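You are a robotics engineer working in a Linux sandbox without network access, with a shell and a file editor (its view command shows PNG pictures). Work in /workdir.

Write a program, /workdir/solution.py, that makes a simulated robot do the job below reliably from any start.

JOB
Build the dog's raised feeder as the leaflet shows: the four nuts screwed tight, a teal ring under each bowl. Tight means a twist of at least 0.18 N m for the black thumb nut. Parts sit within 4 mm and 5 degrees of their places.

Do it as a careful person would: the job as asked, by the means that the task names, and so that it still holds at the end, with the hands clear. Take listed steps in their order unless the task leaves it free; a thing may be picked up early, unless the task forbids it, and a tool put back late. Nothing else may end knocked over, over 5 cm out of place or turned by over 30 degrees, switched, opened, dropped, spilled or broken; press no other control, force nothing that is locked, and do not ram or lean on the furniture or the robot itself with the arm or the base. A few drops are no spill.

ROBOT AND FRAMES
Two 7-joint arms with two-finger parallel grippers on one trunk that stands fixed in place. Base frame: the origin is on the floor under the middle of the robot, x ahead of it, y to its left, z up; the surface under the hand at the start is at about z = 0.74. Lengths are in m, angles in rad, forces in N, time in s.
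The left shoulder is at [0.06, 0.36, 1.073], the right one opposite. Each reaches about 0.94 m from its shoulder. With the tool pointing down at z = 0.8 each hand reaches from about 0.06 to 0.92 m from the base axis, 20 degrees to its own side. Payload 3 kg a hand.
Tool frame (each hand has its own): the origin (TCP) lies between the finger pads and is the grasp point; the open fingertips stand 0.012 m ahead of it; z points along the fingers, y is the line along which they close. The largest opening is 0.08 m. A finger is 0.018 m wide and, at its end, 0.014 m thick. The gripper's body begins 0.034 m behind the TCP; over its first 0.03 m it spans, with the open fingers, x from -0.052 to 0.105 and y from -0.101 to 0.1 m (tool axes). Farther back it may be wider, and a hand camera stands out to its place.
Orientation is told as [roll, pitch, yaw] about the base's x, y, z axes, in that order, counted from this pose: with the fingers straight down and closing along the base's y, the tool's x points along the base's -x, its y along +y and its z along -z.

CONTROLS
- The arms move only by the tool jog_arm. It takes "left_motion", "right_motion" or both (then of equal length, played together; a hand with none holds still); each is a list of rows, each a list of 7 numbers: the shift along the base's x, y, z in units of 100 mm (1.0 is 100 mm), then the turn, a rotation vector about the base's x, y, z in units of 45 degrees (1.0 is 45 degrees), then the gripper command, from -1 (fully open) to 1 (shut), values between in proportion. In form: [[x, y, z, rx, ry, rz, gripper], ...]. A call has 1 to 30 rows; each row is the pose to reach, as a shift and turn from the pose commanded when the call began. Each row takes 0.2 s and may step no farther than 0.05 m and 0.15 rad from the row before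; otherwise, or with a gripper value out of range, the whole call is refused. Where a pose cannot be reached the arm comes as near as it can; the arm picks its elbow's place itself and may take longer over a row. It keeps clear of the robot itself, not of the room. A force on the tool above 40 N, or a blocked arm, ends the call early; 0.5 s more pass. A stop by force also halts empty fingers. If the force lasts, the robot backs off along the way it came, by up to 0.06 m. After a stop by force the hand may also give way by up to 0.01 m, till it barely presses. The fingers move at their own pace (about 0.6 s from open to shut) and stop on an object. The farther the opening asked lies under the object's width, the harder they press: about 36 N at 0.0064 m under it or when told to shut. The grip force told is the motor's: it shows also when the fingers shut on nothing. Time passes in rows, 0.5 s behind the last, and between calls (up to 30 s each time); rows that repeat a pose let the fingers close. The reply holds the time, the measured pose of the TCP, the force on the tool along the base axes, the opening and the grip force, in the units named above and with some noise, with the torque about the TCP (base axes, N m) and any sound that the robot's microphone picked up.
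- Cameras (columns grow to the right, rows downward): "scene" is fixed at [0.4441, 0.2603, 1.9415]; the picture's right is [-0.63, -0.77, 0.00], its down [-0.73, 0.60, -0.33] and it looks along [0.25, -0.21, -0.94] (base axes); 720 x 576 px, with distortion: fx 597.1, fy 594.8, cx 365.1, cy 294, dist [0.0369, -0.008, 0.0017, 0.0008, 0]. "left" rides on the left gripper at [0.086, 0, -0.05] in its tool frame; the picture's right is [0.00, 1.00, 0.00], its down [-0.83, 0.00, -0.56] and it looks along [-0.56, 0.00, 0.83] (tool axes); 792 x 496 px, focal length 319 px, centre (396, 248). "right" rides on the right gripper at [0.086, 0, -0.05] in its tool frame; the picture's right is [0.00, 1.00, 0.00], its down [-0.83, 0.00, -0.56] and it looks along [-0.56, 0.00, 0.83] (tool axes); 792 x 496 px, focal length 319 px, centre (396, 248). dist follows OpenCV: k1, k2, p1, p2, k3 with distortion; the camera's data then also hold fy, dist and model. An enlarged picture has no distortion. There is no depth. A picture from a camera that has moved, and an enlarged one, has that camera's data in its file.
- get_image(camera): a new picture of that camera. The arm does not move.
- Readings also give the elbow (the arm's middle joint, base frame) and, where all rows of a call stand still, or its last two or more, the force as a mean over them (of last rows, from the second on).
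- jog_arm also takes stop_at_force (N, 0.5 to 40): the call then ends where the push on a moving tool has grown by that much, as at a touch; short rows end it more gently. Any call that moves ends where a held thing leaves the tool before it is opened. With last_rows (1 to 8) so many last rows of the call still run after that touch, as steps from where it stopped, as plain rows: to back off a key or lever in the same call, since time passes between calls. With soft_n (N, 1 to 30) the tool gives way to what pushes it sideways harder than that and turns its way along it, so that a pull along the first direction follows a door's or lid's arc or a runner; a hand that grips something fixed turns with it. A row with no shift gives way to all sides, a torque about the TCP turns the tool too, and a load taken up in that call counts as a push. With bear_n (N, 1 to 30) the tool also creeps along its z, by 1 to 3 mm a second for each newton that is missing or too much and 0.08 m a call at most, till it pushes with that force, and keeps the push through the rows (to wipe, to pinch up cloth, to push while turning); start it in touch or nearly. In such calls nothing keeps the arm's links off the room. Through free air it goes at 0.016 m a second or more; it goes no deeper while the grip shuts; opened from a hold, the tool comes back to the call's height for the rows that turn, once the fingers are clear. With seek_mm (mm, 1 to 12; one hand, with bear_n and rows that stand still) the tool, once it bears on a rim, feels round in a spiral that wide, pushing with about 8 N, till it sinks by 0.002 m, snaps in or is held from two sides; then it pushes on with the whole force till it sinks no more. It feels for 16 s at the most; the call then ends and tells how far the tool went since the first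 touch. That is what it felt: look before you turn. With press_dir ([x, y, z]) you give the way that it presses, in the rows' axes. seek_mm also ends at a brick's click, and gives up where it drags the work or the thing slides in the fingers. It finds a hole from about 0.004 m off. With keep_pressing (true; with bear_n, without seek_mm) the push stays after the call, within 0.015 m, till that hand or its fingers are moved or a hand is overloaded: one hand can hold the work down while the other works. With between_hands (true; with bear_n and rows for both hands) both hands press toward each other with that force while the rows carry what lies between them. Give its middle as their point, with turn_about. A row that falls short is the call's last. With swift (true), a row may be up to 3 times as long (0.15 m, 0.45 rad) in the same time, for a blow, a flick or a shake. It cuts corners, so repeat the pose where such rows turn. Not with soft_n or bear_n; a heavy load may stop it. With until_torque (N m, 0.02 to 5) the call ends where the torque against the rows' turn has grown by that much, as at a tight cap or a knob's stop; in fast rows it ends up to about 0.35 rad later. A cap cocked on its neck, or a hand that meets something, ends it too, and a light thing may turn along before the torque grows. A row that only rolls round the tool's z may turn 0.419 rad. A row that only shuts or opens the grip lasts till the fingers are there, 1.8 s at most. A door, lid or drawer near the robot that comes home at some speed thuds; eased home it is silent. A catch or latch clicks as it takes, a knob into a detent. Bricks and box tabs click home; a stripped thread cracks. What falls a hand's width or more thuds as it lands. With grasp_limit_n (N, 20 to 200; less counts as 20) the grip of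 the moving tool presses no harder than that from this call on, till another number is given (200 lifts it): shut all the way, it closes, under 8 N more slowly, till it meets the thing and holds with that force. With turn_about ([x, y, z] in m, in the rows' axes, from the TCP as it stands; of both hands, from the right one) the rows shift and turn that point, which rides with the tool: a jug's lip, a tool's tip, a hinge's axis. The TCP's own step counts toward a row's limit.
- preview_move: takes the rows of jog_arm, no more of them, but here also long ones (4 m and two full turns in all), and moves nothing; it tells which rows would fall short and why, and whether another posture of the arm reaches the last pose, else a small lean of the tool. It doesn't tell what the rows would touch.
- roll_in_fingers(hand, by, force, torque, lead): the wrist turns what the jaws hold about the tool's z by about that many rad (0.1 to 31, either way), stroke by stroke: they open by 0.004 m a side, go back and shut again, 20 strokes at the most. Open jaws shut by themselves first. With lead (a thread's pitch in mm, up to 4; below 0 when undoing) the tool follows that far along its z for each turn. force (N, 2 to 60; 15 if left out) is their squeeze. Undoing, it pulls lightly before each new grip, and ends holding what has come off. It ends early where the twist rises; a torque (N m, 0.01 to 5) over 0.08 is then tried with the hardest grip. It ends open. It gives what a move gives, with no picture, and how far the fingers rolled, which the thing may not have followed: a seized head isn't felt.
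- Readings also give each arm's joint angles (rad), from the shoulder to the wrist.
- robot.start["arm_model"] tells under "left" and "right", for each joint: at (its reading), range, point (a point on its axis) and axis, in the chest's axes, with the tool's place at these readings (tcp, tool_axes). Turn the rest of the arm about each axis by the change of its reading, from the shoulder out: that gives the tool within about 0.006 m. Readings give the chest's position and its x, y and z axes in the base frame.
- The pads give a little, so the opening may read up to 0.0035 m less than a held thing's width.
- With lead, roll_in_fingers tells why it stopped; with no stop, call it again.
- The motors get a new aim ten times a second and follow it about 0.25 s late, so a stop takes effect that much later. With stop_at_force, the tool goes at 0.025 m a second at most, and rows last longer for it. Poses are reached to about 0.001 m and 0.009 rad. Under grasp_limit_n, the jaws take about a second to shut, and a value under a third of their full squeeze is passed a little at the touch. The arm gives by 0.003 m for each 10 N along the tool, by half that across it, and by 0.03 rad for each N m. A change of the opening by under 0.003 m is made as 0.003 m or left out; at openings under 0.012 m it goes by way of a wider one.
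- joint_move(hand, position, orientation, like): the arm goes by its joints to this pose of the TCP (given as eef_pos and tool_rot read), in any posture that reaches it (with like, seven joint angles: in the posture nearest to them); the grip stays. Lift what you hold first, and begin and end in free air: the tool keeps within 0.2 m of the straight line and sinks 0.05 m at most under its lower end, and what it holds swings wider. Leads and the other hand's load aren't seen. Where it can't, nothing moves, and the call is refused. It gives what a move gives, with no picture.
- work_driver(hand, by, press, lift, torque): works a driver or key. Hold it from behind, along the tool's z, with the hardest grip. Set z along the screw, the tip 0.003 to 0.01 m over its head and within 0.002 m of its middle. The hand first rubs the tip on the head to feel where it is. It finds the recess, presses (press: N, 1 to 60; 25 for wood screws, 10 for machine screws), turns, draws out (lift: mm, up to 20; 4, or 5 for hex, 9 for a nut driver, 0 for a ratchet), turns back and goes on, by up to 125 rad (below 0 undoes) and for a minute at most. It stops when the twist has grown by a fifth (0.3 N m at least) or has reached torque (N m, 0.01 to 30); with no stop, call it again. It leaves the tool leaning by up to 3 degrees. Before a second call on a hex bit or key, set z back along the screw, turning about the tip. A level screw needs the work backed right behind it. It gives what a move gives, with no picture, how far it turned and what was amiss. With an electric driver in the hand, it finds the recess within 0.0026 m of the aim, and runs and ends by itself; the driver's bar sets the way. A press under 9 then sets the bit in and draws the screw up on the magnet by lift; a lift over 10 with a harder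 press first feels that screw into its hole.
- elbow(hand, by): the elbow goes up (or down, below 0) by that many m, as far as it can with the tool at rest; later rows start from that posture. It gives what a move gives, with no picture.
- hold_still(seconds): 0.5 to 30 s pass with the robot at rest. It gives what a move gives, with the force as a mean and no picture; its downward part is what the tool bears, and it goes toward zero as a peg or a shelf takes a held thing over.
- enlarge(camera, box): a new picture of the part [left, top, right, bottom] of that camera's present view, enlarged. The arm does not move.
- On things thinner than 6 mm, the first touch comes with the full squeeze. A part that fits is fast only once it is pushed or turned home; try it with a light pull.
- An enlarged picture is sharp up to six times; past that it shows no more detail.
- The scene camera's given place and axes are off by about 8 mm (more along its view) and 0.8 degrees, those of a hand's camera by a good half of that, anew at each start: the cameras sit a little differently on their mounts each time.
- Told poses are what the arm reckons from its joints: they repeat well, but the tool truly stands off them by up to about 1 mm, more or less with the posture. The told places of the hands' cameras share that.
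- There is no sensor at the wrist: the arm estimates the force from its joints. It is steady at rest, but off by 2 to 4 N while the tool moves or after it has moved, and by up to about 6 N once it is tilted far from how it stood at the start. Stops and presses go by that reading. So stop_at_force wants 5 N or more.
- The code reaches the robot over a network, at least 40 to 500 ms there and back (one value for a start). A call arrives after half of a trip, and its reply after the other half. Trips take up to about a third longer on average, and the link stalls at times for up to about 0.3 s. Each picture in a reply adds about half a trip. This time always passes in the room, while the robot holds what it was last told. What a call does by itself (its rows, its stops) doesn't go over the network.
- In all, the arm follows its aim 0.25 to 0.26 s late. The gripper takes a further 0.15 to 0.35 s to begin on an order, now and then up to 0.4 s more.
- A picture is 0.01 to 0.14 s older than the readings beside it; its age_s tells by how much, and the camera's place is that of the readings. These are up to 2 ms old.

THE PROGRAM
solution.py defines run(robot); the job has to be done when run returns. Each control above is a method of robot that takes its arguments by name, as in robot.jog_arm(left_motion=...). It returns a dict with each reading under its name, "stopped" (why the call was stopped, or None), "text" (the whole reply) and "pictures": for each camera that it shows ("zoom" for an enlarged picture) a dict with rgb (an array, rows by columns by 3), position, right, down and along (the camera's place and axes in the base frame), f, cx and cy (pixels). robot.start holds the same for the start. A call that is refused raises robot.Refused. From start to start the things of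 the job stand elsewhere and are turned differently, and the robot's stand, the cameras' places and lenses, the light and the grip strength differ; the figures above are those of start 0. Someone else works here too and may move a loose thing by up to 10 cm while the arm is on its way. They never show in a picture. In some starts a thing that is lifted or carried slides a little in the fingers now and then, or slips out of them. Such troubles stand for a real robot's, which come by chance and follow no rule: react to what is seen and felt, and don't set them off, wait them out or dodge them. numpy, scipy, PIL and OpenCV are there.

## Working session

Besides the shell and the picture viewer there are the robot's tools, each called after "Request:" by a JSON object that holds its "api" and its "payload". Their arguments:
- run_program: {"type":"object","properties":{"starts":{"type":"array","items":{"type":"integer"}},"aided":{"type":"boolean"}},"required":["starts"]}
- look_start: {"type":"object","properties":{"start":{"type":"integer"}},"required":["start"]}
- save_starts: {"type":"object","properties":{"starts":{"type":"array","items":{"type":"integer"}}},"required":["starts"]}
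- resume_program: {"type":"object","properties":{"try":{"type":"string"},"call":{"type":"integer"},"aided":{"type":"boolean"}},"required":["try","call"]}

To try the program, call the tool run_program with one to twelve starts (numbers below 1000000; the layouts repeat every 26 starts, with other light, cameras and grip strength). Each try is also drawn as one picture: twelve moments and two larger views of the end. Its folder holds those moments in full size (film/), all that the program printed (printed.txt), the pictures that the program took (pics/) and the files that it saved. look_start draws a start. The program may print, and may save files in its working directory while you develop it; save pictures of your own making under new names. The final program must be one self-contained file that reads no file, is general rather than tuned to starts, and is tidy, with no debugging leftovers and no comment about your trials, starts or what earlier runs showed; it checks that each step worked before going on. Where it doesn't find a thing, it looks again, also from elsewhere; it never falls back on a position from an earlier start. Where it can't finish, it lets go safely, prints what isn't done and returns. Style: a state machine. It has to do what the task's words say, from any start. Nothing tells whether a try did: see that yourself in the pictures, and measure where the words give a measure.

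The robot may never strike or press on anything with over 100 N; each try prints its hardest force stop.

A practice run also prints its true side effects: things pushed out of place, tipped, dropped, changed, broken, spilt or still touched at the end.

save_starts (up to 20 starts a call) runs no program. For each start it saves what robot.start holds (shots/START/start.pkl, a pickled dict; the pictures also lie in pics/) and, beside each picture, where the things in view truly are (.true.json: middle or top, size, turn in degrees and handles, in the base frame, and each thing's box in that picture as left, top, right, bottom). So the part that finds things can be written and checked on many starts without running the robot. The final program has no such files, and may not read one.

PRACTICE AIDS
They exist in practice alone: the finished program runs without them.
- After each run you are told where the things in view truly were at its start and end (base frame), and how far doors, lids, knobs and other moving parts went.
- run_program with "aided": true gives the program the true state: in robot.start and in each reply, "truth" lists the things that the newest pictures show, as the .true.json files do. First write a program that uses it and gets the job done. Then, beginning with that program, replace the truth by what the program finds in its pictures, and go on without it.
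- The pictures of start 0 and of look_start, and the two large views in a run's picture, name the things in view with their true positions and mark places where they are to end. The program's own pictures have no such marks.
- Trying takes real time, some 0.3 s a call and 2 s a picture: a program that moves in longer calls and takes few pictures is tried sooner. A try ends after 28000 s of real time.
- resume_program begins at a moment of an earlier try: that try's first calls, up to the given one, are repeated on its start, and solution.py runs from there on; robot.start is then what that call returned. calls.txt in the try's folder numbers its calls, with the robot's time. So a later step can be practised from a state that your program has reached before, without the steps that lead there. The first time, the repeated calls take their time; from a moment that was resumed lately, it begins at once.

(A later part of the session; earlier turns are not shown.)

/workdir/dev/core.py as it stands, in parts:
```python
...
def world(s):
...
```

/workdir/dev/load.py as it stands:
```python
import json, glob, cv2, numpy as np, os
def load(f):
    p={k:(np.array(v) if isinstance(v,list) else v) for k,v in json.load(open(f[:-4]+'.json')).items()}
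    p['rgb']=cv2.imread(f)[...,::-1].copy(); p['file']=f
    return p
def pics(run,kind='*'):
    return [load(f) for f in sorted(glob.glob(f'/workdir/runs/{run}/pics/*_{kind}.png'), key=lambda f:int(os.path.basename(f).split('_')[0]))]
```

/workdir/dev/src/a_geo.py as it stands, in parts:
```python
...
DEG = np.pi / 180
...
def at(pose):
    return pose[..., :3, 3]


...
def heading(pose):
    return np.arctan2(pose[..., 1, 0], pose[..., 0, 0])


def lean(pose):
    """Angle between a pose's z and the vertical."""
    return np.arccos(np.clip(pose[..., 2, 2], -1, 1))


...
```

```bash
cd /workdir; cat dev/src/e_rig.py dev/core.py dev/t_find.py dev/e9.py dev/t_plan.py
```

```text
# ---------------------------------------------------------------- the robot

OPEN, SHUT = 0.08, 0.0
FINGER_WHITE = np.concatenate(both_fingers(MM * grid([9], span(11.5, 13, 0.5), span(-4, 7, 1)), OPEN))


class Trouble(Exception):
    """A step did not go as planned."""


def between(hand, start, goal, shares):
    """Poses on the straight way, rolling the way round that the wrist allows."""
    a, b = (np.r_[place, swing, roll + bearing]
            for place, swing, roll, bearing in (coordinates(hand, pose) for pose in (start, goal)))
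    steps = a + np.outer(shares, b - a)
    return frame(steps[:, :3]) @ turn(steps[:, 3:6]) @ turn(Z, steps[:, 6]) @ DOWN


def steps_needed(hand, start, goal, speed):
    way = between(hand, start, goal, span(0, 1, 0.1))
    turning = max(norm(turn_between(a, b)) for a, b in zip(way, way[1:])) / 0.1
    return max(norm(at(goal) - at(start)) / (0.2 * speed), turning / 0.14)


def eased(steps):
    """Shares of the way that start and end gently and grow by 1 / steps at most."""
    for count in itertools.count(1):
        sizes = np.minimum(0.4 * np.minimum(np.arange(count, 0, -1), np.arange(1, count + 1)), 1)
        if sizes.sum() >= steps:
            return np.cumsum(sizes) / sizes.sum()


class Rig:
    """Both arms with their cameras."""

    def __init__(self, robot):
        self.robot, self.now = robot, robot.start
        self.aim = {hand: self.tool(hand) for hand in HANDS}
        self.jaws = dict.fromkeys(HANDS, OPEN)
        self.lenses = {}

    def read(self, hand, what):
        return np.asarray(self.now[f"{hand}_{what}"], float)

    def tool(self, hand):
        axes = Rotation.from_euler("xyz", self.read(hand, "tool_rot")).as_matrix()
        return frame(self.read(hand, "eef_pos"), axes) @ DOWN

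    def rows(self, hand, poses):
        start, twist, rows = self.aim[hand], np.zeros(3), []
        for pose in poses:
            short = turn_between(start, pose)
            twist = min(short, short - 2 * np.pi * unit(short), key=lambda way: norm(way - twist))
            shift, jaws = at(pose) - at(start), 1 - 2 * self.jaws[hand] / OPEN
            rows.append([*map(float, np.r_[shift / 0.1, twist / (45 * DEG), jaws])])
        return rows

    def act(self, control, aims, **arguments):
        """Runs a control and keeps track of the poses commanded. Returns why it stopped, if it did."""
        self.now = getattr(self.robot, control)(**arguments)
        stopped = self.now["stopped"]
        for hand, aim in aims.items():
            tool = self.tool(hand)
            arrived = norm(at(tool) - at(aim)) < 2.5 * MM and norm(turn_between(aim, tool)) < 0.025
            self.aim[hand] = between(hand, aim, tool, [0.3])[0] if arrived and not stopped else tool
        return stopped

    def jog(self, paths, **options):
        rows = {f"{hand}_motion": self.rows(hand, path) for hand, path in paths.items()}
        return self.act("jog_arm", {hand: path[-1] for hand, path in paths.items()}, **rows, **options)

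    def move(self, goals, speed=0.24, **options):
        """Takes hands straight to their goals. Returns whether a touch that was watched for ended it."""
        shares = eased(max(steps_needed(hand, self.aim[hand], goal, speed) for hand, goal in goals.items()))
        paths = {hand: between(hand, self.aim[hand], goal, shares) for hand, goal in goals.items()}
        for first in range(0, len(shares), 30):
            stopped = self.jog({hand: path[first:first + 30] for hand, path in paths.items()}, **options)
            if stopped and "as much as was asked" in stopped:
                return True
            if stopped:
                raise Trouble(stopped)
        return False

    def grip(self, hands, opening):
        self.jaws.update(dict.fromkeys(hands, opening))
        self.jog({hand: [self.aim[hand]] for hand in hands})

    def reaches(self, hand, goals):
        """Whether the arm can go through these poses."""
        ways = [between(hand, a, b, span(0.25, 1, 0.25)) for a, b in zip([self.aim[hand], *goals], goals)]
        reply = self.robot.preview_move(**{f"{hand}_motion": self.rows(hand, np.concatenate(ways))})
        return "fall short" not in reply["text"]

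    def view(self, hand, picture):
        view = View(picture, *self.lenses[hand])
        for corners in np.concatenate(both_fingers(FINGER_BLOCKS, self.read(hand, "width"))):
            view.hide(carry(view.tool, corners))
        return view

    def look(self, hand):
        return self.view(hand, self.robot.get_image(camera=hand)["pictures"][hand])

    def enlarge(self, hand, view, points, border=10):
        """An enlarged picture of the part of the hand's present view that holds these points."""
        pixels = view.project(points)
        low, high = pixels.min(0) - border, pixels.max(0) + border
        size = view.size * np.clip(((high - low) / view.size).max(), 1 / 6, 1)
        corner = np.clip((low + high - size) / 2, 0, view.size - size)
        box = [int(value) for value in (*corner, *(corner + size))]
        return self.robot.enlarge(camera=hand, box=box)["pictures"]["zoom"]

    def calibrate(self, hand):
        """Finds how the hand's camera sits and its colour cast, from its open fingers."""
        view = View(self.robot.get_image(camera=hand)["pictures"][hand])
        mount, _ = find_mount([view], OPEN)
        view.eye = view.tool @ mount
        zooms = [View(self.enlarge(hand, view, carry(view.tool, edges.reshape(-1, 3))))
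                 for edges in both_fingers(FINGER_EDGES, OPEN)]
        mount, found = find_mount(zooms + [view], OPEN, mount)
        view.eye = view.tool @ mount
        self.lenses[hand] = mount, np.median(sample(view.tint(), view.project(carry(view.tool, FINGER_WHITE))), 0)
        return found
import glob
exec(''.join(open(f).read() for f in sorted(glob.glob('/workdir/dev/src/[a-d]_*.py'))))
from load import load, pics
from sheet import sheet
def draw(view,shape,pose,im=None,k=1,col=None):
    if im is None:
        im=np.clip(np.exp(view.log)-10,0,255).astype(np.uint8)[...,::-1].copy(); im=cv2.resize(im,None,fx=k,fy=k,interpolation=cv2.INTER_CUBIC)
    _,px,n,sil,seen=view.trace(shape,pose[None])
    for p,s in zip(px[seen],sil[seen]):
        cv2.circle(im,tuple((((p+.5)*k-.5)*16).astype(int)),16,col or ((0,0,255) if s else (0,255,0)),-1,cv2.LINE_AA,4)
    return im
def delta(m):
    d=inv(MOUNT)@m; return np.r_[at(d)*1e3,Rotation.from_matrix(d[:3,:3]).as_rotvec()/DEG]
import pickle, functools
def cast_of(v):
    P=np.concatenate(both_fingers(MM*grid([9],span(11.5,13,0.5),span(-4,7,1)),0.08)); return np.median(sample(v.tint(),v.project(carry(v.tool,P))),0)
@functools.cache
def calib(run,h,first=0):
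    v=View(pics(run if run[:3]>"010" else "005_start"+run.split("start")[1],h)[0]); m,_=find_mount([v],0.08)
    zs=[View(p) for p in pics(run,'zoom')] if run.startswith('011') else []
    if zs:
        zs=zs[:2] if h=='left' else zs[2:4]
        for z in zs: z.tool=v.tool
        m,f=find_mount(zs+[v],0.08,m)
    v.eye=v.tool@m
    return m,cast_of(v)
def view(p,run,h,w=0.08):
    v=View(p,*calib(run,h))
    for blk in np.concatenate(both_fingers(FINGER_BLOCKS,w)): v.hide(carry(v.tool,blk))
    return v
def show(pose): return '%s yaw %.2f lean %.2f'%(np.round(at(pose)*1e3,1),heading(pose)/DEG,lean(pose)/DEG)

from truth import truth
NAMES={BASE:'feeder base',PLATE:'feeder top',LEG:'white leg',NUT:'black thumb nut',RING:'teal ring',BOWL:'small steel bowl',PARTS_BOARD:'grey parts board',BOWL_BOARD:'grey bowl board'}
def world(s):
    T=truth(s%26); P=[]
    for k,n in NAMES.items():
        for t in T:
            if t['name']!=n: continue
            c=np.array(t['centre']); y=t['yaw']*DEG
            if k is BASE: pose=frame([*c[:2],BASE_TOP])@turn(Z,y+90*DEG)
            elif k is PLATE: pose=frame([*c[:2],0.772])@turn(Z,y-90*DEG)
            elif k is BOWL_BOARD: pose=frame([*c[:2],BOARD])@turn(Z,y)
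            elif k is PARTS_BOARD: continue
            elif t['tilt']>80: pose=frame(c)@turn(Y,-90*DEG)
            else: pose=frame(c)
            P.append(Part(k,pose))
            if k is PLATE: P.append(Part(PARTS_BOARD,frame([*c[:2],BOARD])@turn(Z,y)@frame([0,-0.048,0])))
    return P
def tdesc(h,t):
    _,sw,roll,b=coordinates(h,t); z=t[:3,2]
    return 'tilt %2.0f dir %4.0f roll %4.0f'%(norm(sw)/DEG,wrapped(np.arctan2(z[1],z[0])-b)/DEG if norm(sw)>.03 else 0,roll/DEG)

def survey_views(run):
    if run.startswith('011'): return [view(p,run,h) for h in HANDS for p in pics(run,h)[0:3]]
    L=pickle.load(open(f'/workdir/runs/{run}/log.pkl','rb'))['lenses']; V=[]
    for h in HANDS:
        for p in pics(run,h)[1:5]:
            v=View(p,*L[h]); V.append(v)
            for blk in np.concatenate(both_fingers(FINGER_BLOCKS,0.08)): v.hide(carry(v.tool,blk))
    return V
RUNS=sorted(r.split('/')[-1] for r in glob.glob('/workdir/runs/01[13]_*'))
from core import *
import time, sys
from multiprocessing import Pool
KINDS=[k for k in (BASE,PLATE,BOWL,RING,PARTS_BOARD,BOWL_BOARD,LEG,NUT)]
want=sys.argv[1].split(',') if len(sys.argv)>1 else [k.name for k in KINDS]
def one(run):
    V=survey_views(run); W=world(int(run.split('start')[1])); parts=[]; out=[]
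    for kind in KINDS:
        tr=[p for p in W if p.kind is kind]
        if kind.name not in want: F=[(p.pose,1) for p in tr]; [cover(V,kind,p.pose) for p in tr]
        else:
            t=time.time(); sure=kind.sure; kind.sure=0.3
            places=grid(span(.535,1.0,kind.step),span(-.58,.66,kind.step),[TABLE])
            under=[p for p in parts if p.kind.slab and (p.kind.name.endswith('board') or not kind.slab)]
            places[:,2]=ground(places,columns(under)) if kind in (LEG,NUT) else BOARD if kind.seats else TABLE
            for col in columns([p for p in parts if p.kind in (BOWL,LEG,NUT) and not kind.slab or p.kind is BASE and kind.slab]): places=places[beside(places,col)>0.01]
            F=search(kind,V,places,kind.count+1); kind.sure=sure
            T=[];fl=[]; err=0
            for pose,sc in F:
                d=min(tr,key=lambda c:norm(at(c.pose)-at(pose))); e=(at(pose)-at(d.pose))*1e3
                if norm(e)<12: T.append('%.2f'%sc+('!L%d'%(lean(pose)/DEG) if abs(lean(pose)-lean(d.pose))>.3 else '')); err=max(err,abs(e).max())
                else: fl.append('%.2f%s'%(sc,at(pose).round(2)))
            out.append((kind.name,'%s %.1fs e%.1f %s %s%s'%(run[9:],time.time()-t,err,' '.join(T),'MISS ' if len(T)<kind.count else '','F '+fl[0] if fl else '')))
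        parts+=[Part(kind,p) for p,_ in F[:kind.count]]
    return out
cv2.setNumThreads(1)
R=sum(Pool(2).map(one,RUNS),[])
for k in want:
    L=[l for n,l in R if n==k]
    print(k); print('\n'.join('   '+l for l in L) if k in ('leg','nut') else '   '+' | '.join(L))


import pickle
def pose_at(p,tilt=0,yaw=0,roll=0): return frame(p)@turn(Z,yaw*DEG)@turn(Y,-tilt*DEG)@turn(Z,roll*DEG)@DOWN
def run(robot):
    rig=Rig(robot); log={'truth':robot.start.get('truth')}
    for h in HANDS:
        print(h,'cal',round(rig.calibrate(h),2),rig.lenses[h][1].round(2)); rig.look(h)
    for yl,yr in ((0.15,-0.42),(0.45,-0.12)):
        rig.move({'left':pose_at((0.68,yl,1.06),-10),'right':pose_at((0.68,yr,1.06),-10)})
        for h in HANDS: rig.look(h)
    rig.move({'left':pose_at((0.80,0.30,1.0),8),'right':pose_at((0.78,-0.25,1.0),8)})
    for h in HANDS: rig.look(h)
    log['lenses']=rig.lenses; log['truth']=robot.get_image(camera='scene').get('truth')
    pickle.dump(log,open('log.pkl','wb'))
    if not any(abs(t['centre'][0]-0.741)<0.002 and 'bowl board' in t['name'] for t in log['truth']): return
    S=SHOULDERS['left']; rec=[]
    rig.move({'right':pose_at((0.62,-0.22,0.98),25,80)})
    def note(tag,pics=True):
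        q=rig.read('left','joint angles'); t=rig.tool('left'); W=wrist('left',t[None])[0][0]
        print(tag,at(t).round(4),'q',q.round(2),'SW %.4f'%norm(W-S),'F',rig.read('left','contact_force'),rig.now['stopped'],[l for l in rig.now['text'].split('\n') if 'reach' in l or 'short' in l])
        if pics:
            a=robot.get_image(camera='right')['pictures']['right']; b=robot.get_image(camera='scene')['pictures']['scene']
            rec.append(dict(q=q,tool=t,right=a,scene=b))
    for roll in (0,-180):
        rig.move({'left':pose_at((0.85,0.25,0.98),35,-8,roll)}); note('near',False)
        for SW in (0.708,0.712,0.716,0.719,0.722):
            D=0.86
            while True:
                g=pose_at(S*[1,1,0]+[D*np.cos(.14),-D*np.sin(.14),0.92],35,-8,roll)
                if norm(wrist('left',g[None])[0][0]-S)>SW: break
                D+=0.0002
            ok=rig.reaches('left',[g]); rig.move({'left':g},0.1); note('SW %.3f %s err %s'%(SW,ok,((at(rig.tool('left'))-at(g))*1e3).round(1)),SW==0.712)
    rig.move({'left':pose_at((0.75,0.25,0.98),0,0,-200)}); note('flip',False)
    print('preview',rig.reaches('left',[pose_at((0.75,0.25,0.98),0,0,90)]))
    rig.move({'left':pose_at((0.75,0.25,0.98),0,0,90)}); note('unflip',False)
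    pickle.dump(dict(rec=rec,model=robot.start['arm_model'],lenses=rig.lenses),open('rec.pkl','wb'))
from core import *
import time
def seats(base,k): return [Part(k,base.pose@frame(s),i) for i,s in enumerate(k.seats)]
for s in range(26):
    P=world(s); base=P[0]; t=time.time(); out=[]
    for p in P:
        if p.kind in (LEG,NUT) and (at(p.pose)[0]>0.89 or lean(p.pose)>1):
            o='%s(%d,%d)'%(p.kind.name,*(at(p.pose)[:2]*1e3))
            for dx in (0,0.04,0.06):
                b=Part(BASE,shifted(base.pose,-dx*X)); Q=[b]+[q for q in P[1:]]
                T=transfers(p,seats(b,p.kind)[:3],Q)
                o+=' | '+('%.1f %s'%(T[0].cost,tdesc(T[0].hand,T[0].pick)) if T else 'none')
            out.append(o)
    print(s,'%.1fs'%(time.time()-t)); print('\n'.join('    '+o for o in out))
```

View /workdir/start0/pics/000_scene.png

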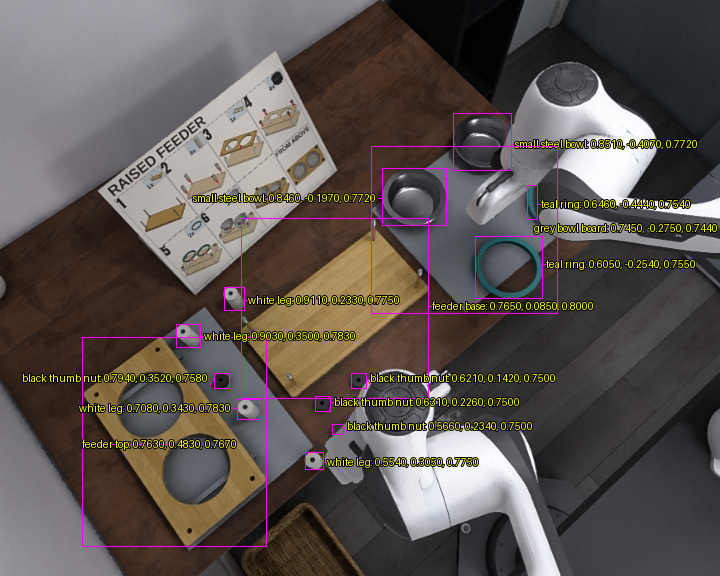

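```bash
cd /workdir; cat dev/truth.py dev/load.py dev/sheet.py; ls runs; cat > /tmp/lay.py <<'E'
import sys; sys.path.insert(0,'/workdir/dev')
from core import *
for s in range(26):
    P=world(s); o=[]
    for p in P:
        o.append('%s(%d,%d%s)'%({'base':'B','top':'T','leg':'l','nut':'n','ring':'r','bowl':'b','parts board':'PB','bowl board':'BB'}[p.kind.name],*(at(p.pose)[:2]*1e3),(',%d'%(heading(p.pose)/DEG) if p.kind.slab else '')+(',L' if lean(p.pose)>1 else '')))
    print(s,' '.join(o))
E
cd dev; python /tmp/lay.py
```

```text
import json
def truth(s):
    T={}
    for c in ['scene','left','right']:
        for t in json.load(open(f'/workdir/shots/{s}/pics/000_{c}.true.json'))['things']:
            T[(t['name'],tuple(t['centre']))]=t
    return [T[k] for k in sorted(T)]
import json, glob, cv2, numpy as np, os
def load(f):
    p={k:(np.array(v) if isinstance(v,list) else v) for k,v in json.load(open(f[:-4]+'.json')).items()}
    p['rgb']=cv2.imread(f)[...,::-1].copy(); p['file']=f
    return p
def pics(run,kind='*'):
    return [load(f) for f in sorted(glob.glob(f'/workdir/runs/{run}/pics/*_{kind}.png'), key=lambda f:int(os.path.basename(f).split('_')[0]))]
import sys, cv2, numpy as np
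def sheet(files, out, cols=3, scale=1.0, labels=None):
    ims=[cv2.imread(f) if isinstance(f,str) else f for f in files]
    h=max(i.shape[0] for i in ims); w=max(i.shape[1] for i in ims)
    rows=(len(ims)+cols-1)//cols
    S=np.zeros((rows*h,cols*w,3),np.uint8)
    for k,i in enumerate(ims):
        S[k//cols*h:k//cols*h+i.shape[0],k%cols*w:k%cols*w+i.shape[1]]=i
        lab = labels[k] if labels else (files[k] if isinstance(files[k],str) else str(k))
        cv2.putText(S,lab[-40:],(k%cols*w+5,k//cols*h+20),0,0.6,(0,255,255),2)
    if scale!=1: S=cv2.resize(S,None,fx=scale,fy=scale,interpolation=cv2.INTER_AREA)
    cv2.imwrite(out,S)
if __name__=='__main__':
    sheet(sys.argv[4:],sys.argv[1],int(sys.argv[2]),float(sys.argv[3]))
003_start0
004_start0
005_start1
005_start11
006_start1
006_start11
007_start1
008_start1
009_start1
010_start1
011_start31
011_start37
011_start40
011_start46
012_start0
012_start1
012_start7
013_start53
013_start55
013_start57
013_start58
013_start60
013_start64
013_start66
013_start71
013_start72
013_start73
013_start75
013_start77
0 B(765,85,0) T(763,483,-89) PB(763,435,0) l(554,305) l(708,343) l(903,350) l(911,233) n(566,234) n(621,142) n(631,226) n(794,352) r(605,-254) r(646,-444) b(846,-197) b(851,-407) BB(745,-275,-89)
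1 B(765,85,0) T(763,483,-89) PB(763,435,0) l(740,353) l(813,350) l(858,315) l(903,350) n(556,90) n(593,347) n(608,177) n(622,249) r(622,-456) r(650,-215) b(821,-355) b(872,-199) BB(736,-285,-84)
2 B(765,35,0) T(763,433,-89) PB(763,385,0) l(589,118) l(596,304) l(621,184) l(903,300) n(605,6) n(609,66) n(643,300) n(709,305) r(637,-438) r(671,-264) b(872,-271) b(879,-496) BB(745,-346,-92)
3 B(765,135,0) T(763,533,-89) PB(763,485,0) l(720,405) l(768,365) l(903,400) l(940,341) n(568,310) n(576,258) n(631,306) n(934,221) r(642,-393) r(665,-182) b(827,-311) b(876,-154) BB(749,-233,-89)
4 B(765,85,0) T(746,489,-91) PB(745,441,-1) l(651,370) l(809,349) l(882,352) l(930,240) n(560,241) n(621,219) n(629,139) n(635,-21) r(667,-353) r(667,-197) b(823,-197) b(870,-405) BB(745,-275,-89)
5 B(765,135,0) T(763,533,-89) PB(763,485,0) l(583,160) l(768,399) l(903,400) l(951,229) n(550,434) n(568,358) n(598,310) n(634,160) r(613,-376) r(667,-147) b(840,-376) b(845,-161) BB(745,-225,-89)
6 B(765,85,0) T(762,495,-91) PB(761,447,-1) l(587,256) l(610,112) l(626,368) l(901,361) n(582,306) n(604,200) n(628,17) n(929,220) r(611,-403) r(667,-197) b(823,-197) b(889,-375) BB(745,-275,-89)
7 B(765,85,0) T(763,483,-89) PB(763,435,0) l(554,251) l(623,210) l(813,350) l(903,350) n(554,187) n(590,126) n(632,267) n(639,118) r(605,-404) r(661,-201) b(804,-431) b(843,-192) BB(738,-281,-91)
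8 B(765,85,0) T(763,483,-89) PB(763,435,0) l(705,355) l(810,351) l(858,315) l(903,350) n(590,161) n(607,246) n(634,74) n(928,244) r(637,-409) r(667,-197) b(823,-197) b(883,-395) BB(745,-275,-89)
9 B(765,85,0) T(754,494,-87) PB(756,446,3) l(626,234) l(766,326) l(856,330) l(900,367) n(570,110) n(572,253) n(579,339) n(623,89) r(642,-214) r(655,-413) b(823,-197) b(896,-351) BB(745,-275,-89)
10 B(765,85,0) T(753,498,-85) PB(756,450,4) l(622,258) l(860,337) l(902,375) l(937,320) n(586,99) n(604,365) n(629,172) n(672,369) r(608,-400) r(665,-206) b(829,-418) b(854,-200) BB(744,-283,-89)
11 B(765,85,0) T(763,483,-89) PB(763,435,0) l(799,345) l(858,315) l(903,350) l(948,188) n(552,300,L) n(586,252) n(615,202) n(620,71) r(634,-413) r(667,-197) b(843,-180) b(857,-408) BB(745,-275,-89)
12 B(765,185,0) T(763,583,-89) PB(763,534,0) l(589,437) l(622,333) l(722,457) l(881,452) n(591,178) n(591,270) n(609,116) n(941,289) r(621,-305) r(667,-97) b(819,-312) b(823,-97) BB(745,-175,-89)
13 B(765,85,0) T(763,483,-89) PB(763,435,0) l(630,232) l(706,346) l(813,350) l(903,350) n(558,355) n(560,75) n(597,169) n(652,355) r(630,-216) r(648,-400) b(823,-197) b(852,-394) BB(745,-275,-89)
14 B(815,85,0) T(813,483,-89) PB(813,435,0) l(628,79) l(818,356) l(863,350) l(953,350) n(607,317) n(659,163) n(693,350) n(751,359) r(669,-210) r(698,-415) b(873,-197) b(896,-442) BB(795,-275,-89)
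15 B(765,85,0) T(763,483,-89) PB(763,435,0) l(582,170) l(620,115) l(903,350) l(932,302) n(557,325) n(591,238) n(643,350) n(723,350) r(631,-371) r(667,-197) b(823,-197) b(862,-416) BB(745,-275,-89)
16 B(765,135,0) T(763,533,-89) PB(763,485,0) l(611,269) l(768,365) l(903,400) l(943,294) n(557,381) n(572,106) n(626,193) n(642,124) r(620,-184) r(621,-386) b(824,-346) b(874,-144) BB(745,-225,-89)
17 B(765,85,0) T(763,483,-89) PB(763,435,0) l(571,263) l(626,209) l(903,350) l(954,248) n(573,83) n(592,134) n(630,85) n(844,356) r(612,-370) r(649,-183) b(823,-197) b(872,-409) BB(745,-275,-89)
18 B(765,35,0) T(766,448,-89) PB(766,400,0) l(751,307) l(816,314) l(906,314) l(948,281) n(579,138) n(595,185) n(624,47) n(632,113) r(667,-403) r(667,-247) b(823,-247) b(830,-435) BB(745,-325,-89)
19 B(765,85,0) T(763,483,-89) PB(763,435,0) l(602,238) l(626,131) l(890,348) l(916,241) n(543,126) n(549,302,L) n(600,81) n(792,356) r(613,-434) r(613,-228) b(818,-397) b(823,-197) BB(745,-275,-89)
20 B(765,185,0) T(759,587,-89) PB(759,538,0) l(549,355,L) l(600,326) l(900,455) l(944,308) n(593,443) n(605,240) n(668,468) n(925,256) r(667,-253) r(667,-97) b(823,-136) b(858,-341) BB(745,-175,-89)
21 B(765,85,0) T(763,483,-89) PB(763,435,0) l(618,305) l(701,345) l(768,315) l(903,350) n(555,292) n(600,83) n(609,151) n(609,230) r(665,-432) r(675,-245) b(853,-199) b(877,-406) BB(741,-269,-89)
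22 B(765,85,0) T(763,483,-89) PB(763,435,0) l(740,349) l(813,350) l(915,360) l(933,301) n(601,247) n(607,156) n(637,91) n(643,350) r(650,-384) r(667,-197) b(831,-262) b(832,-440) BB(745,-275,-89)
23 B(765,185,0) T(775,588,-91) PB(774,540,-1) l(552,150) l(628,328) l(823,455) l(913,453) n(556,448) n(598,211) n(636,458) n(733,456) r(656,-279) r(656,-123) b(834,-118) b(844,-322) BB(734,-201,-89)
24 B(765,85,0) T(774,498,-92) PB(772,450,-2) l(772,330) l(843,351) l(909,359) l(944,225) n(563,99) n(614,211) n(618,76) n(626,359) r(604,-414) r(667,-197) b(812,-405) b(850,-194) BB(745,-275,-89)
25 B(765,85,0) T(740,502,-91) PB(739,454,-1) l(621,104) l(787,368) l(875,379) l(923,242) n(585,375) n(616,194) n(623,253) n(918,323) r(634,-439) r(667,-197) b(823,-197) b(842,-386) BB(745,-275,-89)
```

```bash
cd /workdir; grep -rl "left the tool" runs | head; for f in $(grep -rl "left the tool" runs); do echo $f; grep -B3 -A2 "left the tool" $f | cut -c1-420; done | head -40; ls runs/010_start1 runs/009_start1; echo; grep -h -i "twist" runs/*/printed.txt | cut -c1-400 | head -20
```

```text
runs/006_start1/printed.txt
runs/006_start1/printed.txt
at t 75.1 left [0.8127, 0.3493, 0.8018] [0.0, -0.208, 0.0] F [-0.4, 0.4, -0.7] T [0.05, -0.03, 0.18] w 0.0796 0.1 q [-0.01, 0.897, 0.03, 1.478, -0.045, 0.557, 0.042]
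grip t 77.5 left [0.8128, 0.3494, 0.8017] [0.0, -0.208, 0.0] F [-0.3, 0.3, -0.6] T [0.06, -0.03, 0.17] w 0.0266 30.2 q [-0.01, 0.897, 0.03, 1.478, -0.045, 0.559, 0.042]
    white leg [0.813, 0.348, 0.783] yaw 180.0 tilt 0
stopped stopped in row 4 (left hand): the held thing left the tool; the commanded pose is now the measured one
up t 79.7 left [0.8126, 0.3497, 0.9405] [0.0, -0.209, 0.0] F [-1.4, 1.0, -2.1] T [0.05, -0.22, -0.13] w 0.0 23.0 q [-0.017, 0.663, 0.038, 1.503, -0.035, 0.768, 0.033]
     | stopped in row 4 (left hand): the held thing left the tool; the commanded pose is now the measured one
    white leg [0.858, 0.315, 0.783] yaw 180.0 tilt 0
over t 86.5 left [0.6529, -0.0404, 1.0616] [-0.001, -0.208, 0.0] F [0.2, 1.1, -0.6] T [-0.04, -0.05, 0.06] w 0.0 23.4 q [0.513, 0.438, 0.129, 1.536, -0.206, 1.009, 0.723]
runs/009_start1:
calls.txt
film
film.png
pics
printed.txt
solution.py

runs/010_start1:
calls.txt
film
film.png
printed.txt
solution.py

     | stopped: the twist at the wrist rose to the torque asked for
the twist at the wrist rose to the torque asked for
     | stopped: the twist at the wrist rose to the torque asked for
the twist at the wrist rose to the torque asked for
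```

```bash
cd /workdir; cat dev/lib0.py | head -80; cat dev/e7.py | head -70; cat runs/010_start1/printed.txt | cut -c1-260 | head -50
```

```text
import numpy as np, cv2, pickle
from scipy.spatial.transform import Rotation as Rot
R0=np.diag([-1.,1,-1])
def rv(v): return Rot.from_rotvec(v).as_matrix()
def Rz(a): return rv([0,0,a])
def Ry(a): return rv([0,a,0])
def tool(yaw=0,tilt=0):
    "yaw about vertical, tilt>0: fingers point forward"
    return Rz(yaw)@Ry(-tilt)@R0
D=np.radians
class Bot:
    def __init__(s,robot):
        s.r=robot; s.st=dict(robot.start); s.g={h:1-2*robot.start[h+'_width']/0.08 for h in('left','right')}; s.log=[]
        for h in s.g: s.g[h]=float(np.clip(s.g[h],-1,1))
    def up(s,r):
        s.st.update(r); return r
    def pose(s,h):
        return np.array(s.st[h+'_eef_pos']), Rot.from_euler('xyz',s.st[h+'_tool_rot']).as_matrix()@R0
    def move(s,h,p=None,R=None,g=None,step=0.04,rstep=0.12,hold=0,**kw):
        p0,Ra=s.pose(h)
        p=p0 if p is None else np.array(p,float); R=Ra if R is None else R
        if g is not None: s.g[h]=g
        d=p-p0; w=Rot.from_matrix(R@Ra.T).as_rotvec()
        n=max(1,int(np.ceil(max(np.linalg.norm(d)/step,np.linalg.norm(w)/rstep))))
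        k0=0
        while k0<n:
            m=min(30-hold,n-k0)
            rows=[[*(d*k/n*10),*(w*k/n/(np.pi/4)),s.g[h]] for k in range(1,m+1)]
            k0+=m
            if k0==n: rows+=[rows[-1]]*hold
            r=s.up(s.r.jog_arm(**{h+'_motion':[[float(x) for x in row] for row in rows]},**kw))
            if r['stopped']: print('stopped',r['stopped']); break
        return r
    def show(s,h,tag=''):
        st=s.st
        print(tag,'t',st['clock'],h,st[h+'_eef_pos'],st[h+'_tool_rot'],'F',st[h+'_contact_force'],'T',st[h+'_torque'][2],'w',st[h+'_width'],st[h+'_gripper_force'],*(('q',np.round(st[h+'_joint angles'],1)) if 'q' in tag else ()))
        std=('clock','left_','right_','chest',"left joints allow","right joints allow")
        for l in st['text'].split('\n'):
            if not l.startswith(std): print('     |',l)
    def pic(s,h):
        return s.r.get_image(camera=h)['pictures'][h]
    def cam(s,h):
        p,R=s.pose(h)
        return dict(position=p+R@[0.086,0,-0.05],right=R@[0,1,0],down=R@[-0.8263,0,-0.5632],along=R@[-0.5632,0,0.8263],f=318.7,cx=396,cy=248)
    def zoom(s,h,P,mag=6):
        c=s.cam(h); u,v=proj(c,P)
        w,hh=792/mag/2,496/mag/2
        u=np.clip(u,w,792-w); v=np.clip(v,hh,496-hh)
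        return s.r.enlarge(camera=h,box=[int(u-w),int(v-hh),int(u-w)+int(2*w),int(v-hh)+int(2*hh)])['pictures']['zoom']
    def things(s,name):
        return [t for t in s.st['truth'] if t['name']==name]
def proj(c,P):
    d=np.asarray(P,float)-c['position']; z=d@c['along']
    return np.stack([c['cx']+c['f']*(d@c['right'])/z,c['cy']+c['f']*(d@c['down'])/z],-1)
def view_pose(P,dist,R):
    "TCP position that puts P on the camera's axis at dist"
    return np.array(P)-R@np.array([-0.5632,0,0.8263])*dist-R@np.array([0.086,0,-0.05])
def near(b,name,p):
    return min(b.things(name),key=lambda t:np.linalg.norm(np.array(t['centre'])-p))
def tt(b,name,p):
    t=near(b,name,p); print('   ',name,t['centre'],'yaw',t['yaw'],'tilt',t['tilt']); return np.array(t['centre'])
def both(b,T,g=None):
    rows={}; n=1; dw={}
    for h,(p,R) in T.items():
        p0,Ra=b.pose(h); d=np.array(p)-p0; w=Rot.from_matrix(R@Ra.T).as_rotvec(); dw[h]=d,w
        n=max(n,int(np.ceil(max(np.linalg.norm(d)/0.048,np.linalg.norm(w)/0.14))))
    for h,(d,w) in dw.items(): rows[h+'_motion']=[[*map(float,d*k/n*10),*map(float,w*k/n/(np.pi/4)),b.g[h]] for k in range(1,n+1)]
    b.up(b.r.jog_arm(**rows))
def err(b,h,p,R,tag):
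    q,Q=b.pose(h); print(tag,b.st['clock'],np.round((q-p)*1e3,1),np.round(Rot.from_matrix(Q@R.T).as_rotvec()*1e3,0))
def run(robot):
    b=Bot(robot); T={}
    def note(r):
        for t in r['truth']: T[t['name'],tuple(t['centre'])]=t
    note(robot.start)
    def pic(h):
        r=robot.get_image(camera=h); note(r)
    both(b,{'left':((0.68,0.45,1.06),tool(0,-D(10))),'right':((0.68,-0.12,1.06),tool(0,-D(10)))})
    for h in('left','right'):
        pic(h)
        for s in(-1,1):
            p,R=b.pose(h); b.zoom(h,p+R@[0.004,s*(0.04+0.012),-0.008],4)
    b.show('left','q'); b.show('right','q')
    both(b,{'left':((0.68,0.15,1.06),tool(0,-D(10))),'right':((0.68,-0.42,1.06),tool(0,-D(10)))})
    for h in('left','right'): pic(h)
    b.show('left','q'); b.show('right','q')
    pickle.dump(T,open('truth.pkl','wb'))
    get=lambda n:sorted([np.array(t['centre']) for t in T.values() if t['name']==n],key=lambda c:c[0])
    h='left'
    def at(h,p,R,g=None,fix=False):
        p=np.array(p); b.move(h,p,R,g=g,step=0.048,rstep=0.14); err(b,h,p,R,'move')
        if fix:
            b.move(h,p,R); err(b,h,p,R,'  fix')
        pic(h)
    N=get('black thumb nut'); L=get('white leg'); B=get('feeder base')[0]; P=get('feeder top')[0]
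    for c in N[:2]+L[:1]:
        if c[0]<0.82: at(h,[c[0],c[1],0.90],tool(),fix=True)
    at(h,[B[0]-0.07,B[1]+0.16,0.93],tool(),fix=True)
    at(h,[P[0],P[1],0.92],tool(-D(90)))
    c=L[-1]; at(h,[c[0]-0.03,c[1],0.92],tool(-D(178),-D(40)))
    b.show('left','q')
    h='right'
    c=get('teal ring')[0]; at(h,[c[0]-0.06,c[1],0.90],tool(D(90)))
    c=get('small steel bowl')[0]; at(h,[c[0]-0.08,c[1],0.92],tool(D(90)))
    b.show('right','q')
    black thumb nut [0.691, 0.247, 0.851] yaw -92.0 tilt 0
grip t 621.0 left [0.691, 0.2471, 0.856] [0.0, -0.002, 0.0] F [0.0, 2.7, -0.1] T 0.2 w 0.0274 30.1
0.024 0.21 -92.0 -89.0 [] | 0.052 0.09 -92.0 -89.0 [] | 0.079 0.07 -92.0 -89.0 [] | 0.096 0.18 -92.0 -89.0 [] | 0.128 0.13 -92.0 -89.0 [] | 0.150 0.18 -92.0 -89.0 [] | 0.175 0.3 -92.0 -89.0 [] | 0.206 0.09 -92.0 -89.0 [] | 0.227 0.04 -92.0 -89.0 [] | 0.253 0.0
0.333 0.29 -89.0 -89.0 [] | 0.314 0.49 -90.0 -89.0 [] | 0.283 0.31 -91.0 -89.0 [] | 0.265 0.64 -92.0 -89.0 [] | 0.236 0.43 -93.0 -89.0 [] | 0.216 0.67 -94.0 -89.0 [] | 0.187 0.51 -95.0 -89.0 [] | 0.162 0.47 -95.0 -89.0 [] | 0.140 0.43 -95.0 -89.0 [] | 0.108 0.
 t 690.5 left [0.6913, 0.247, 0.856] [0.0, 0.0, -0.398] F [-0.3, -0.2, -0.6] T -0.03 w 0.0522 0.1
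```

```bash
cd /workdir; sed -n 3,4p runs/010_start1/printed.txt | tr '|' '\n' | awk '{printf "%s/%s/%s/%s  ", $1,$2,$3,$4} END{print ""}' | cut -c1-1800; echo; tail -25 runs/009_start1/printed.txt | cut -c1-300; grep -n "roll_in" runs/00[89]_start1/solution.py; sed -n '/^def run/,$p' runs/010_start1/solution.py; grep -B8 -A12 "left the tool" runs/006_start1/printed.txt | cut -c1-200 | tail -14
```

```text
0.024/0.21/-92.0/-89.0  0.052/0.09/-92.0/-89.0  0.079/0.07/-92.0/-89.0  0.096/0.18/-92.0/-89.0  0.128/0.13/-92.0/-89.0  0.150/0.18/-92.0/-89.0  0.175/0.3/-92.0/-89.0  0.206/0.09/-92.0/-89.0  0.227/0.04/-92.0/-89.0  0.253/0.02/-92.0/-89.0  0.274/-0.04/-92.0/-89.0  0.297/0.0/-91.0/-89.0  0.317/-0.23/-90.0/-89.0  0.340/0.02/-89.0/-89.0  ///  0.333/0.29/-89.0/-89.0  0.314/0.49/-90.0/-89.0  0.283/0.31/-91.0/-89.0  0.265/0.64/-92.0/-89.0  0.236/0.43/-93.0/-89.0  0.216/0.67/-94.0/-89.0  0.187/0.51/-95.0/-89.0  0.162/0.47/-95.0/-89.0  0.140/0.43/-95.0/-89.0  0.108/0.28/-96.0/-89.0  0.087/0.43/-96.0/-89.0  0.060/0.47/-96.0/-89.0  0.038/0.28/-96.0/-89.0  0.014/0.29/-96.0/-89.0  -0.012/0.32/-96.0/-89.0  -0.038/0.38/-97.0/-89.0  -0.063/0.3/-97.0/-89.0  -0.094/0.03/-97.0/-89.0  -0.117/0.15/-97.0/-89.0  -0.141/0.01/-97.0/-89.0  -0.168/0.22/-97.0/-89.0  -0.195/0.23/-97.0/-89.0  -0.220/0.28/-97.0/-89.0  -0.246/0.18/-97.0/-89.0  -0.272/0.14/-97.0/-89.0  -0.297/-0.03/-97.0/-89.0  -0.319/-0.07/-97.0/-89.0  -0.344/-0.06/-97.0/-89.0  -0.370/-0.17/-97.0/-89.0  -0.396/-0.31/-97.0/-89.0  ///  

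    small steel bowl [0.719, 0.138, 0.877] yaw 91.0 tilt 43
stopped stopped in row 4 (right hand): the force on the tool changed by as much as was asked; the commanded pose now lies on the row's line, as far along as the tool got
down t 307.3 right [0.6727, 0.1707, 0.9053] [-0.22, 0.004, 1.578] F [-2.9, 0.0, -0.2] T 0.02 w 0.0123 30.3
     | stopped in row 4 (right hand): the force on the tool changed by as much as was asked; the commanded pose now lies on the row's line, as far along as the tool got
    small steel bowl [0.723, 0.139, 0.877] yaw 91.0 tilt 43
open t 309.2 right [0.6733, 0.1698, 0.9042] [-0.22, 0.002, 1.576] F [-1.6, 1.0, -2.3] T -0.08 w 0.0224 0.6
    small steel bowl [0.721, 0.145, 0.872] yaw 79.0 tilt 25
    small steel bowl [0.712, 0.161, 0.822] yaw 45.0 tilt 0
    feeder top [0.711, 0.086, 0.836] yaw 90.0 tilt 0
    small steel bowl [0.821, -0.355, 0.772] yaw 96.0 tilt 0
at t 318.3 right [0.7585, -0.3552, 0.7986] [-0.209, 0.001, 1.571] F [-0.3, 1.8, -0.8] T -0.27 w 0.0405 0.1
grip t 320.6 right [0.7585, -0.3552, 0.7995] [-0.213, 0.0, 1.569] F [0.3, 0.0, 0.2] T -0.22 w 0.0141 29.1
    small steel bowl [0.819, -0.354, 0.773] yaw 97.0 tilt 0
up t 322.9 right [0.7581, -0.3553, 0.9184] [-0.202, 0.0, 1.571] F [0.7, 0.5, -2.4] T -0.17 w 0.0027 29.5
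    small steel bowl [0.749, -0.351, 0.846] yaw 92.0 tilt 79
over t 329.2 right [0.718, 0.0048, 0.9199] [-0.213, 0.005, 1.567] F [-0.9, -0.6, 5.0] T -0.2 w 0.0027 30.1
    small steel bowl [0.698, -0.066, 0.903] yaw 35.0 tilt 78
stopped stopped in row 5 (right hand): the force on the tool changed by as much as was asked; the commanded pose now lies on the row's line, as far along as the tool got
down t 331.9 right [0.7177, 0.0047, 0.9191] [-0.215, 0.01, 1.571] F [-1.1, -1.1, 1.9] T -0.16 w 0.0027 29.8
     | stopped in row 5 (right hand): the force on the tool changed by as much as was asked; the commanded pose now lies on the row's line, as far along as the tool got
    small steel bowl [0.698, -0.067, 0.903] yaw 32.0 tilt 77
open t 334.9 right [0.718, 0.0044, 0.92] [-0.216, 0.01, 1.571] F [-1.0, 0.9, -0.6] T -0.09 w 0.0217 0.1
    small steel bowl [0.712, 0.162, 0.822] yaw 45.0 tilt 0
    small steel bowl [0.712, 0.162, 0.822] yaw 45.0 tilt 0
    feeder top [0.711, 0.087, 0.836] yaw 90.0 tilt 0
runs/008_start1/solution.py:79:            r=b.up(robot.roll_in_fingers(hand=h,by=31,force=15,torque=0.3,lead=1.25)); b.show(h,'q roll'); tt(b,'black thumb nut',T); tt(b,'feeder base',T)
def run(robot):
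    b=Bot(robot); h='left'
    b.up(robot.hold_still(seconds=0.5))
    if b.st['clock']>500: return torque_test(b,robot)
    b.g[h]=1
    b.move(h,R=tool()); p=b.pose(h)[0]
    b.move(h,p+[-0.06,0,0],step=0.003); b.show(h,'drag'); tt(b,'feeder base',p); tt(b,'feeder top',p)
    b.move(h,g=-0.3,hold=3); b.move(h,b.pose(h)[0]+[0,0,0.15],tool()); b.move(h,(0.5,0.4,1.05),g=-1)
    B=tt(b,'feeder top',p); h='right'
    S=np.array([0.06,-0.36,0])
    def frame(C,tilt):
        # grip on the side of the rim nearest to the robot; closing axis along x
        return rv([0,-tilt,0])@tool(np.pi/2,0)
    for name,P,side in (('teal ring',(0.65,-0.215,0.755),1),('teal ring',(0.622,-0.456,0.755),-1),('small steel bowl',(0.872,-0.199,0.77),1),('small steel bowl',(0.821,-0.355,0.77),-1)):
        C=tt(b,name,np.array(P)); ring=name=='teal ring'
        top=C+[0,0,0.0075 if ring else 0.0245]
        R=frame(C,0 if ring else D(12)); rel=np.array([-0.0645 if ring else -0.0625,0,0.003])
        G=top+rel; b.move(h,G*[1,1,0]+[0,0,0.92],R,g=0.0); b.move(h,G+[0,0,0.03],R); b.move(h,G,R,step=0.01); b.show(h,'at')
        b.move(h,g=1,hold=4); b.show(h,'grip'); tt(b,name,C)
        b.move(h,G*[1,1,0]+[0,0,0.92],R,step=0.02); b.show(h,'up'); b.pic(h); C=tt(b,name,b.pose(h)[0]-rel)
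        off=b.pose(h)[0]-C
        T=B+[0,side*0.078,0.005+(0.003-0.0075 if ring else 0.004-0.0245)]+off
        b.move(h,T*[1,1,0]+[0,0,0.92],R,step=0.02); b.move(h,T+[0,0,0.025],R,step=0.02); b.show(h,'over'); b.pic(h); tt(b,name,T-off)
        b.move(h,T,R,step=0.002,stop_at_force=6); b.show(h,'down'); tt(b,name,T-off)
        b.move(h,g=0.45,hold=3); b.show(h,'open'); tt(b,name,T-off)
        b.move(h,b.pose(h)[0]+[0,0,0.07],step=0.02);  tt(b,name,T-off); tt(b,'feeder top',p); b.pic(h)
    b.move(h,(0.5,-0.3,1.05)); b.pic('scene')
up t 79.7 left [0.8126, 0.3497, 0.9405] [0.0, -0.209, 0.0] F [-1.4, 1.0, -2.1] T [0.05, -0.22, -0.13] w 0.0 23.0 q [-0.017, 0.663, 0.038, 1.503, -0.035, 0.768, 0.033]
     | stopped in row 4 (left hand): the held thing left the tool; the commanded pose is now the measured one
    white leg [0.858, 0.315, 0.783] yaw 180.0 tilt 0
over t 86.5 left [0.6529, -0.0404, 1.0616] [-0.001, -0.208, 0.0] F [0.2, 1.1, -0.6] T [-0.04, -0.05, 0.06] w 0.0 23.4 q [0.513, 0.438, 0.129, 1.536, -0.206, 1.009, 0.723]
down t 92.6 left [0.6518, -0.0396, 1.0323] [-0.001, -0.208, 0.0] F [-1.5, 0.0, -0.5] T [0.12, -0.27, 0.04] w 0.0 23.7 q [0.513, 0.456, 0.124, 1.585, -0.216, 0.942, 0.735]
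down2 t 96.7 left [0.6515, -0.0392, 0.9552] [-0.001, -0.208, 0.0] F [0.2, 0.2, -0.1] T [0.01, -0.16, 0.1] w 0.0 23.3 q [0.52, 0.541, 0.108, 1.656, -0.244, 0.789, 0.768]
    white leg [0.697, 0.245, 0.796] yaw 179.0 tilt 0
    feeder base [0.766, 0.085, 0.8] yaw -90.0 tilt 0
at t 116.0 left [0.9034, 0.3499, 0.803] [0.003, 0.52, 3.14] F [-1.2, -0.5, 0.0] T [0.1, -0.13, 0.21] w 0.0794 0.0 q [-0.211, 1.176, 0.316, 1.124, -0.574, 0.386, -2.824]
grip t 118.6 left [0.9033, 0.3502, 0.8028] [0.003, 0.52, 3.14] F [-1.7, -0.9, -0.4] T [0.14, -0.2, 0.24] w 0.0266 30.0 q [-0.211, 1.178, 0.316, 1.124, -0.574, 0.386, -2.824]
    white leg [0.903, 0.349, 0.783] yaw 180.0 tilt 0
up t 120.8 left [0.9026, 0.3501, 0.9392] [0.003, 0.524, 3.141] F [0.2, -1.5, -0.6] T [0.2, -0.08, 0.29] w 0.0266 29.2 q [-0.274, 0.925, 0.403, 1.244, -0.534, 0.532, -2.852]
    white leg [0.902, 0.35, 0.92] yaw -180.0 tilt 0
over t 126.1 left [0.8352, 0.2455, 0.9233] [0.002, 0.519, -3.138] F [-0.7, -1.7, 0.3] T [0.21, -0.12, 0.22] w 0.0266 29.7 q [-0.133, 0.74, 0.316, 1.574, -0.648, 0.396, -2.545]
```

```bash
cd /workdir; sed -n '/^def run/,$p' dev/e8.py; grep -h -v "^ *|" runs/012_start1/printed.txt | cut -c1-170 | head -50
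```

```text
def run(robot):
    b=Bot(robot)
    legs=b.things('white leg')
    if any(abs(t['centre'][0]-0.554)<0.003 for t in legs):
        b.move('left',(0.55,0.12,0.98),tool())
        b.move('right',(0.55,-0.2,1.05),tool(D(90),D(50))); b.show('right','q')
        for R in (tool(),tool(-D(90)),tool(-D(180)),tool(-D(90),D(50))):
            b.move('left',(0.55,0.12,0.98),R); b.show('left','q')
            b.pic('left'); b.zoom('right',b.pose('left')[0]-0.11*R[:,2],1.6)
        return
    h='right'
    b.move(h,(0.68,-0.3,1.0),tool(D(90)))
    def bowl(c):
        b.up({'truth':robot.get_image(camera='scene')['truth']}); return tt(b,'small steel bowl',c)
    k=int(round(robot.start['left_eef_pos'][0]*1e4))%2
    c=bowl(np.array([0.85,-0.2,0.77]))
    for tilt,depth in (((12.6,16),(20,14),(25,10)),((12.6,20),(16,17),(30,6)))[k]:
        print('== tilt',tilt,'depth',depth)
        R=Ry(-D(tilt))@tool(D(90))
        G=c+[-0.057+0.2235*depth/1e3,0,0.025-depth/1e3]
        b.move(h,G-R[:,2]*0.07,R,g=-0.1); b.move(h,G,R,step=0.02); b.show(h,'at')
        b.move(h,g=1,hold=4); b.show(h,'grip'); bowl(c)
        b.move(h,G+[0,0,0.06],R,step=0.02); b.show(h,'up'); bowl(c)
        b.move(h,G+[-0.05,0.1,0.1],R); b.move(h,G+[0,0,0.06],R); b.show(h,'back'); bowl(c); b.pic(h)
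        b.move(h,G+[0,0,0.002],R,step=0.02); b.move(h,g=-0.1,hold=3); b.move(h,G-R[:,2]*0.07,R,step=0.02); c=bowl(c)
    small steel bowl [0.872, -0.199, 0.772] yaw 95.0 tilt 0
== tilt 12.6 depth 16
at t 8.3 right [0.8191, -0.1983, 0.7805] [-0.223, 0.005, 1.571] F [-0.4, 0.3, 0.3] T -0.14 w 0.0441 0.1
grip t 10.7 right [0.8189, -0.1987, 0.7804] [-0.225, 0.003, 1.569] F [-1.0, -0.9, 0.6] T -0.19 w 0.004 30.1
    small steel bowl [0.87, -0.198, 0.773] yaw 96.0 tilt 0
up t 13.0 right [0.818, -0.1994, 0.8402] [-0.215, -0.002, 1.57] F [-1.4, 0.9, -2.3] T -0.04 w 0.004 30.3
    small steel bowl [0.869, -0.199, 0.832] yaw 96.0 tilt 1
back t 17.3 right [0.8183, -0.1938, 0.84] [-0.213, -0.005, 1.585] F [-0.7, 1.0, -1.7] T -0.15 w 0.004 30.0
    small steel bowl [0.869, -0.194, 0.832] yaw 96.0 tilt 6
    small steel bowl [0.871, -0.2, 0.772] yaw 95.0 tilt 0
== tilt 20 depth 14
at t 28.7 right [0.8177, -0.1997, 0.7838] [-0.351, -0.002, 1.567] F [-1.6, 1.3, -0.5] T -0.11 w 0.0439 0.1
grip t 31.2 right [0.8173, -0.1997, 0.7831] [-0.349, -0.001, 1.567] F [-0.9, 1.8, -1.9] T -0.06 w 0.0038 29.8
    small steel bowl [0.87, -0.199, 0.778] yaw 96.0 tilt 7
up t 33.5 right [0.817, -0.2002, 0.8426] [-0.349, -0.001, 1.576] F [-1.1, 0.6, -2.1] T -0.04 w 0.0038 29.7
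    small steel bowl [0.87, -0.199, 0.838] yaw 97.0 tilt 7
back t 37.0 right [0.8168, -0.1989, 0.8434] [-0.347, 0.0, 1.574] F [-1.3, 1.8, -0.1] T -0.13 w 0.0038 30.0
    small steel bowl [0.869, -0.199, 0.837] yaw 96.0 tilt 7
    small steel bowl [0.872, -0.201, 0.772] yaw 96.0 tilt 0
== tilt 25 depth 10
at t 47.5 right [0.8165, -0.2008, 0.7879] [-0.44, 0.0, 1.578] F [-0.6, 0.2, -0.3] T -0.09 w 0.0439 0.1
grip t 49.8 right [0.8162, -0.2011, 0.7867] [-0.44, 0.0, 1.578] F [-0.5, 0.3, -1.4] T -0.21 w 0.004 29.9
    small steel bowl [0.871, -0.199, 0.782] yaw 98.0 tilt 10
up t 52.3 right [0.8171, -0.2013, 0.8477] [-0.438, 0.0, 1.569] F [0.1, 0.6, -0.5] T -0.08 w 0.004 29.9
    small steel bowl [0.872, -0.199, 0.842] yaw 98.0 tilt 10
back t 56.0 right [0.8171, -0.2002, 0.8464] [-0.433, -0.004, 1.569] F [-1.2, 0.2, -0.4] T -0.13 w 0.004 30.0
    small steel bowl [0.871, -0.199, 0.841] yaw 98.0 tilt 10
    small steel bowl [0.871, -0.202, 0.772] yaw 96.0 tilt 0
```

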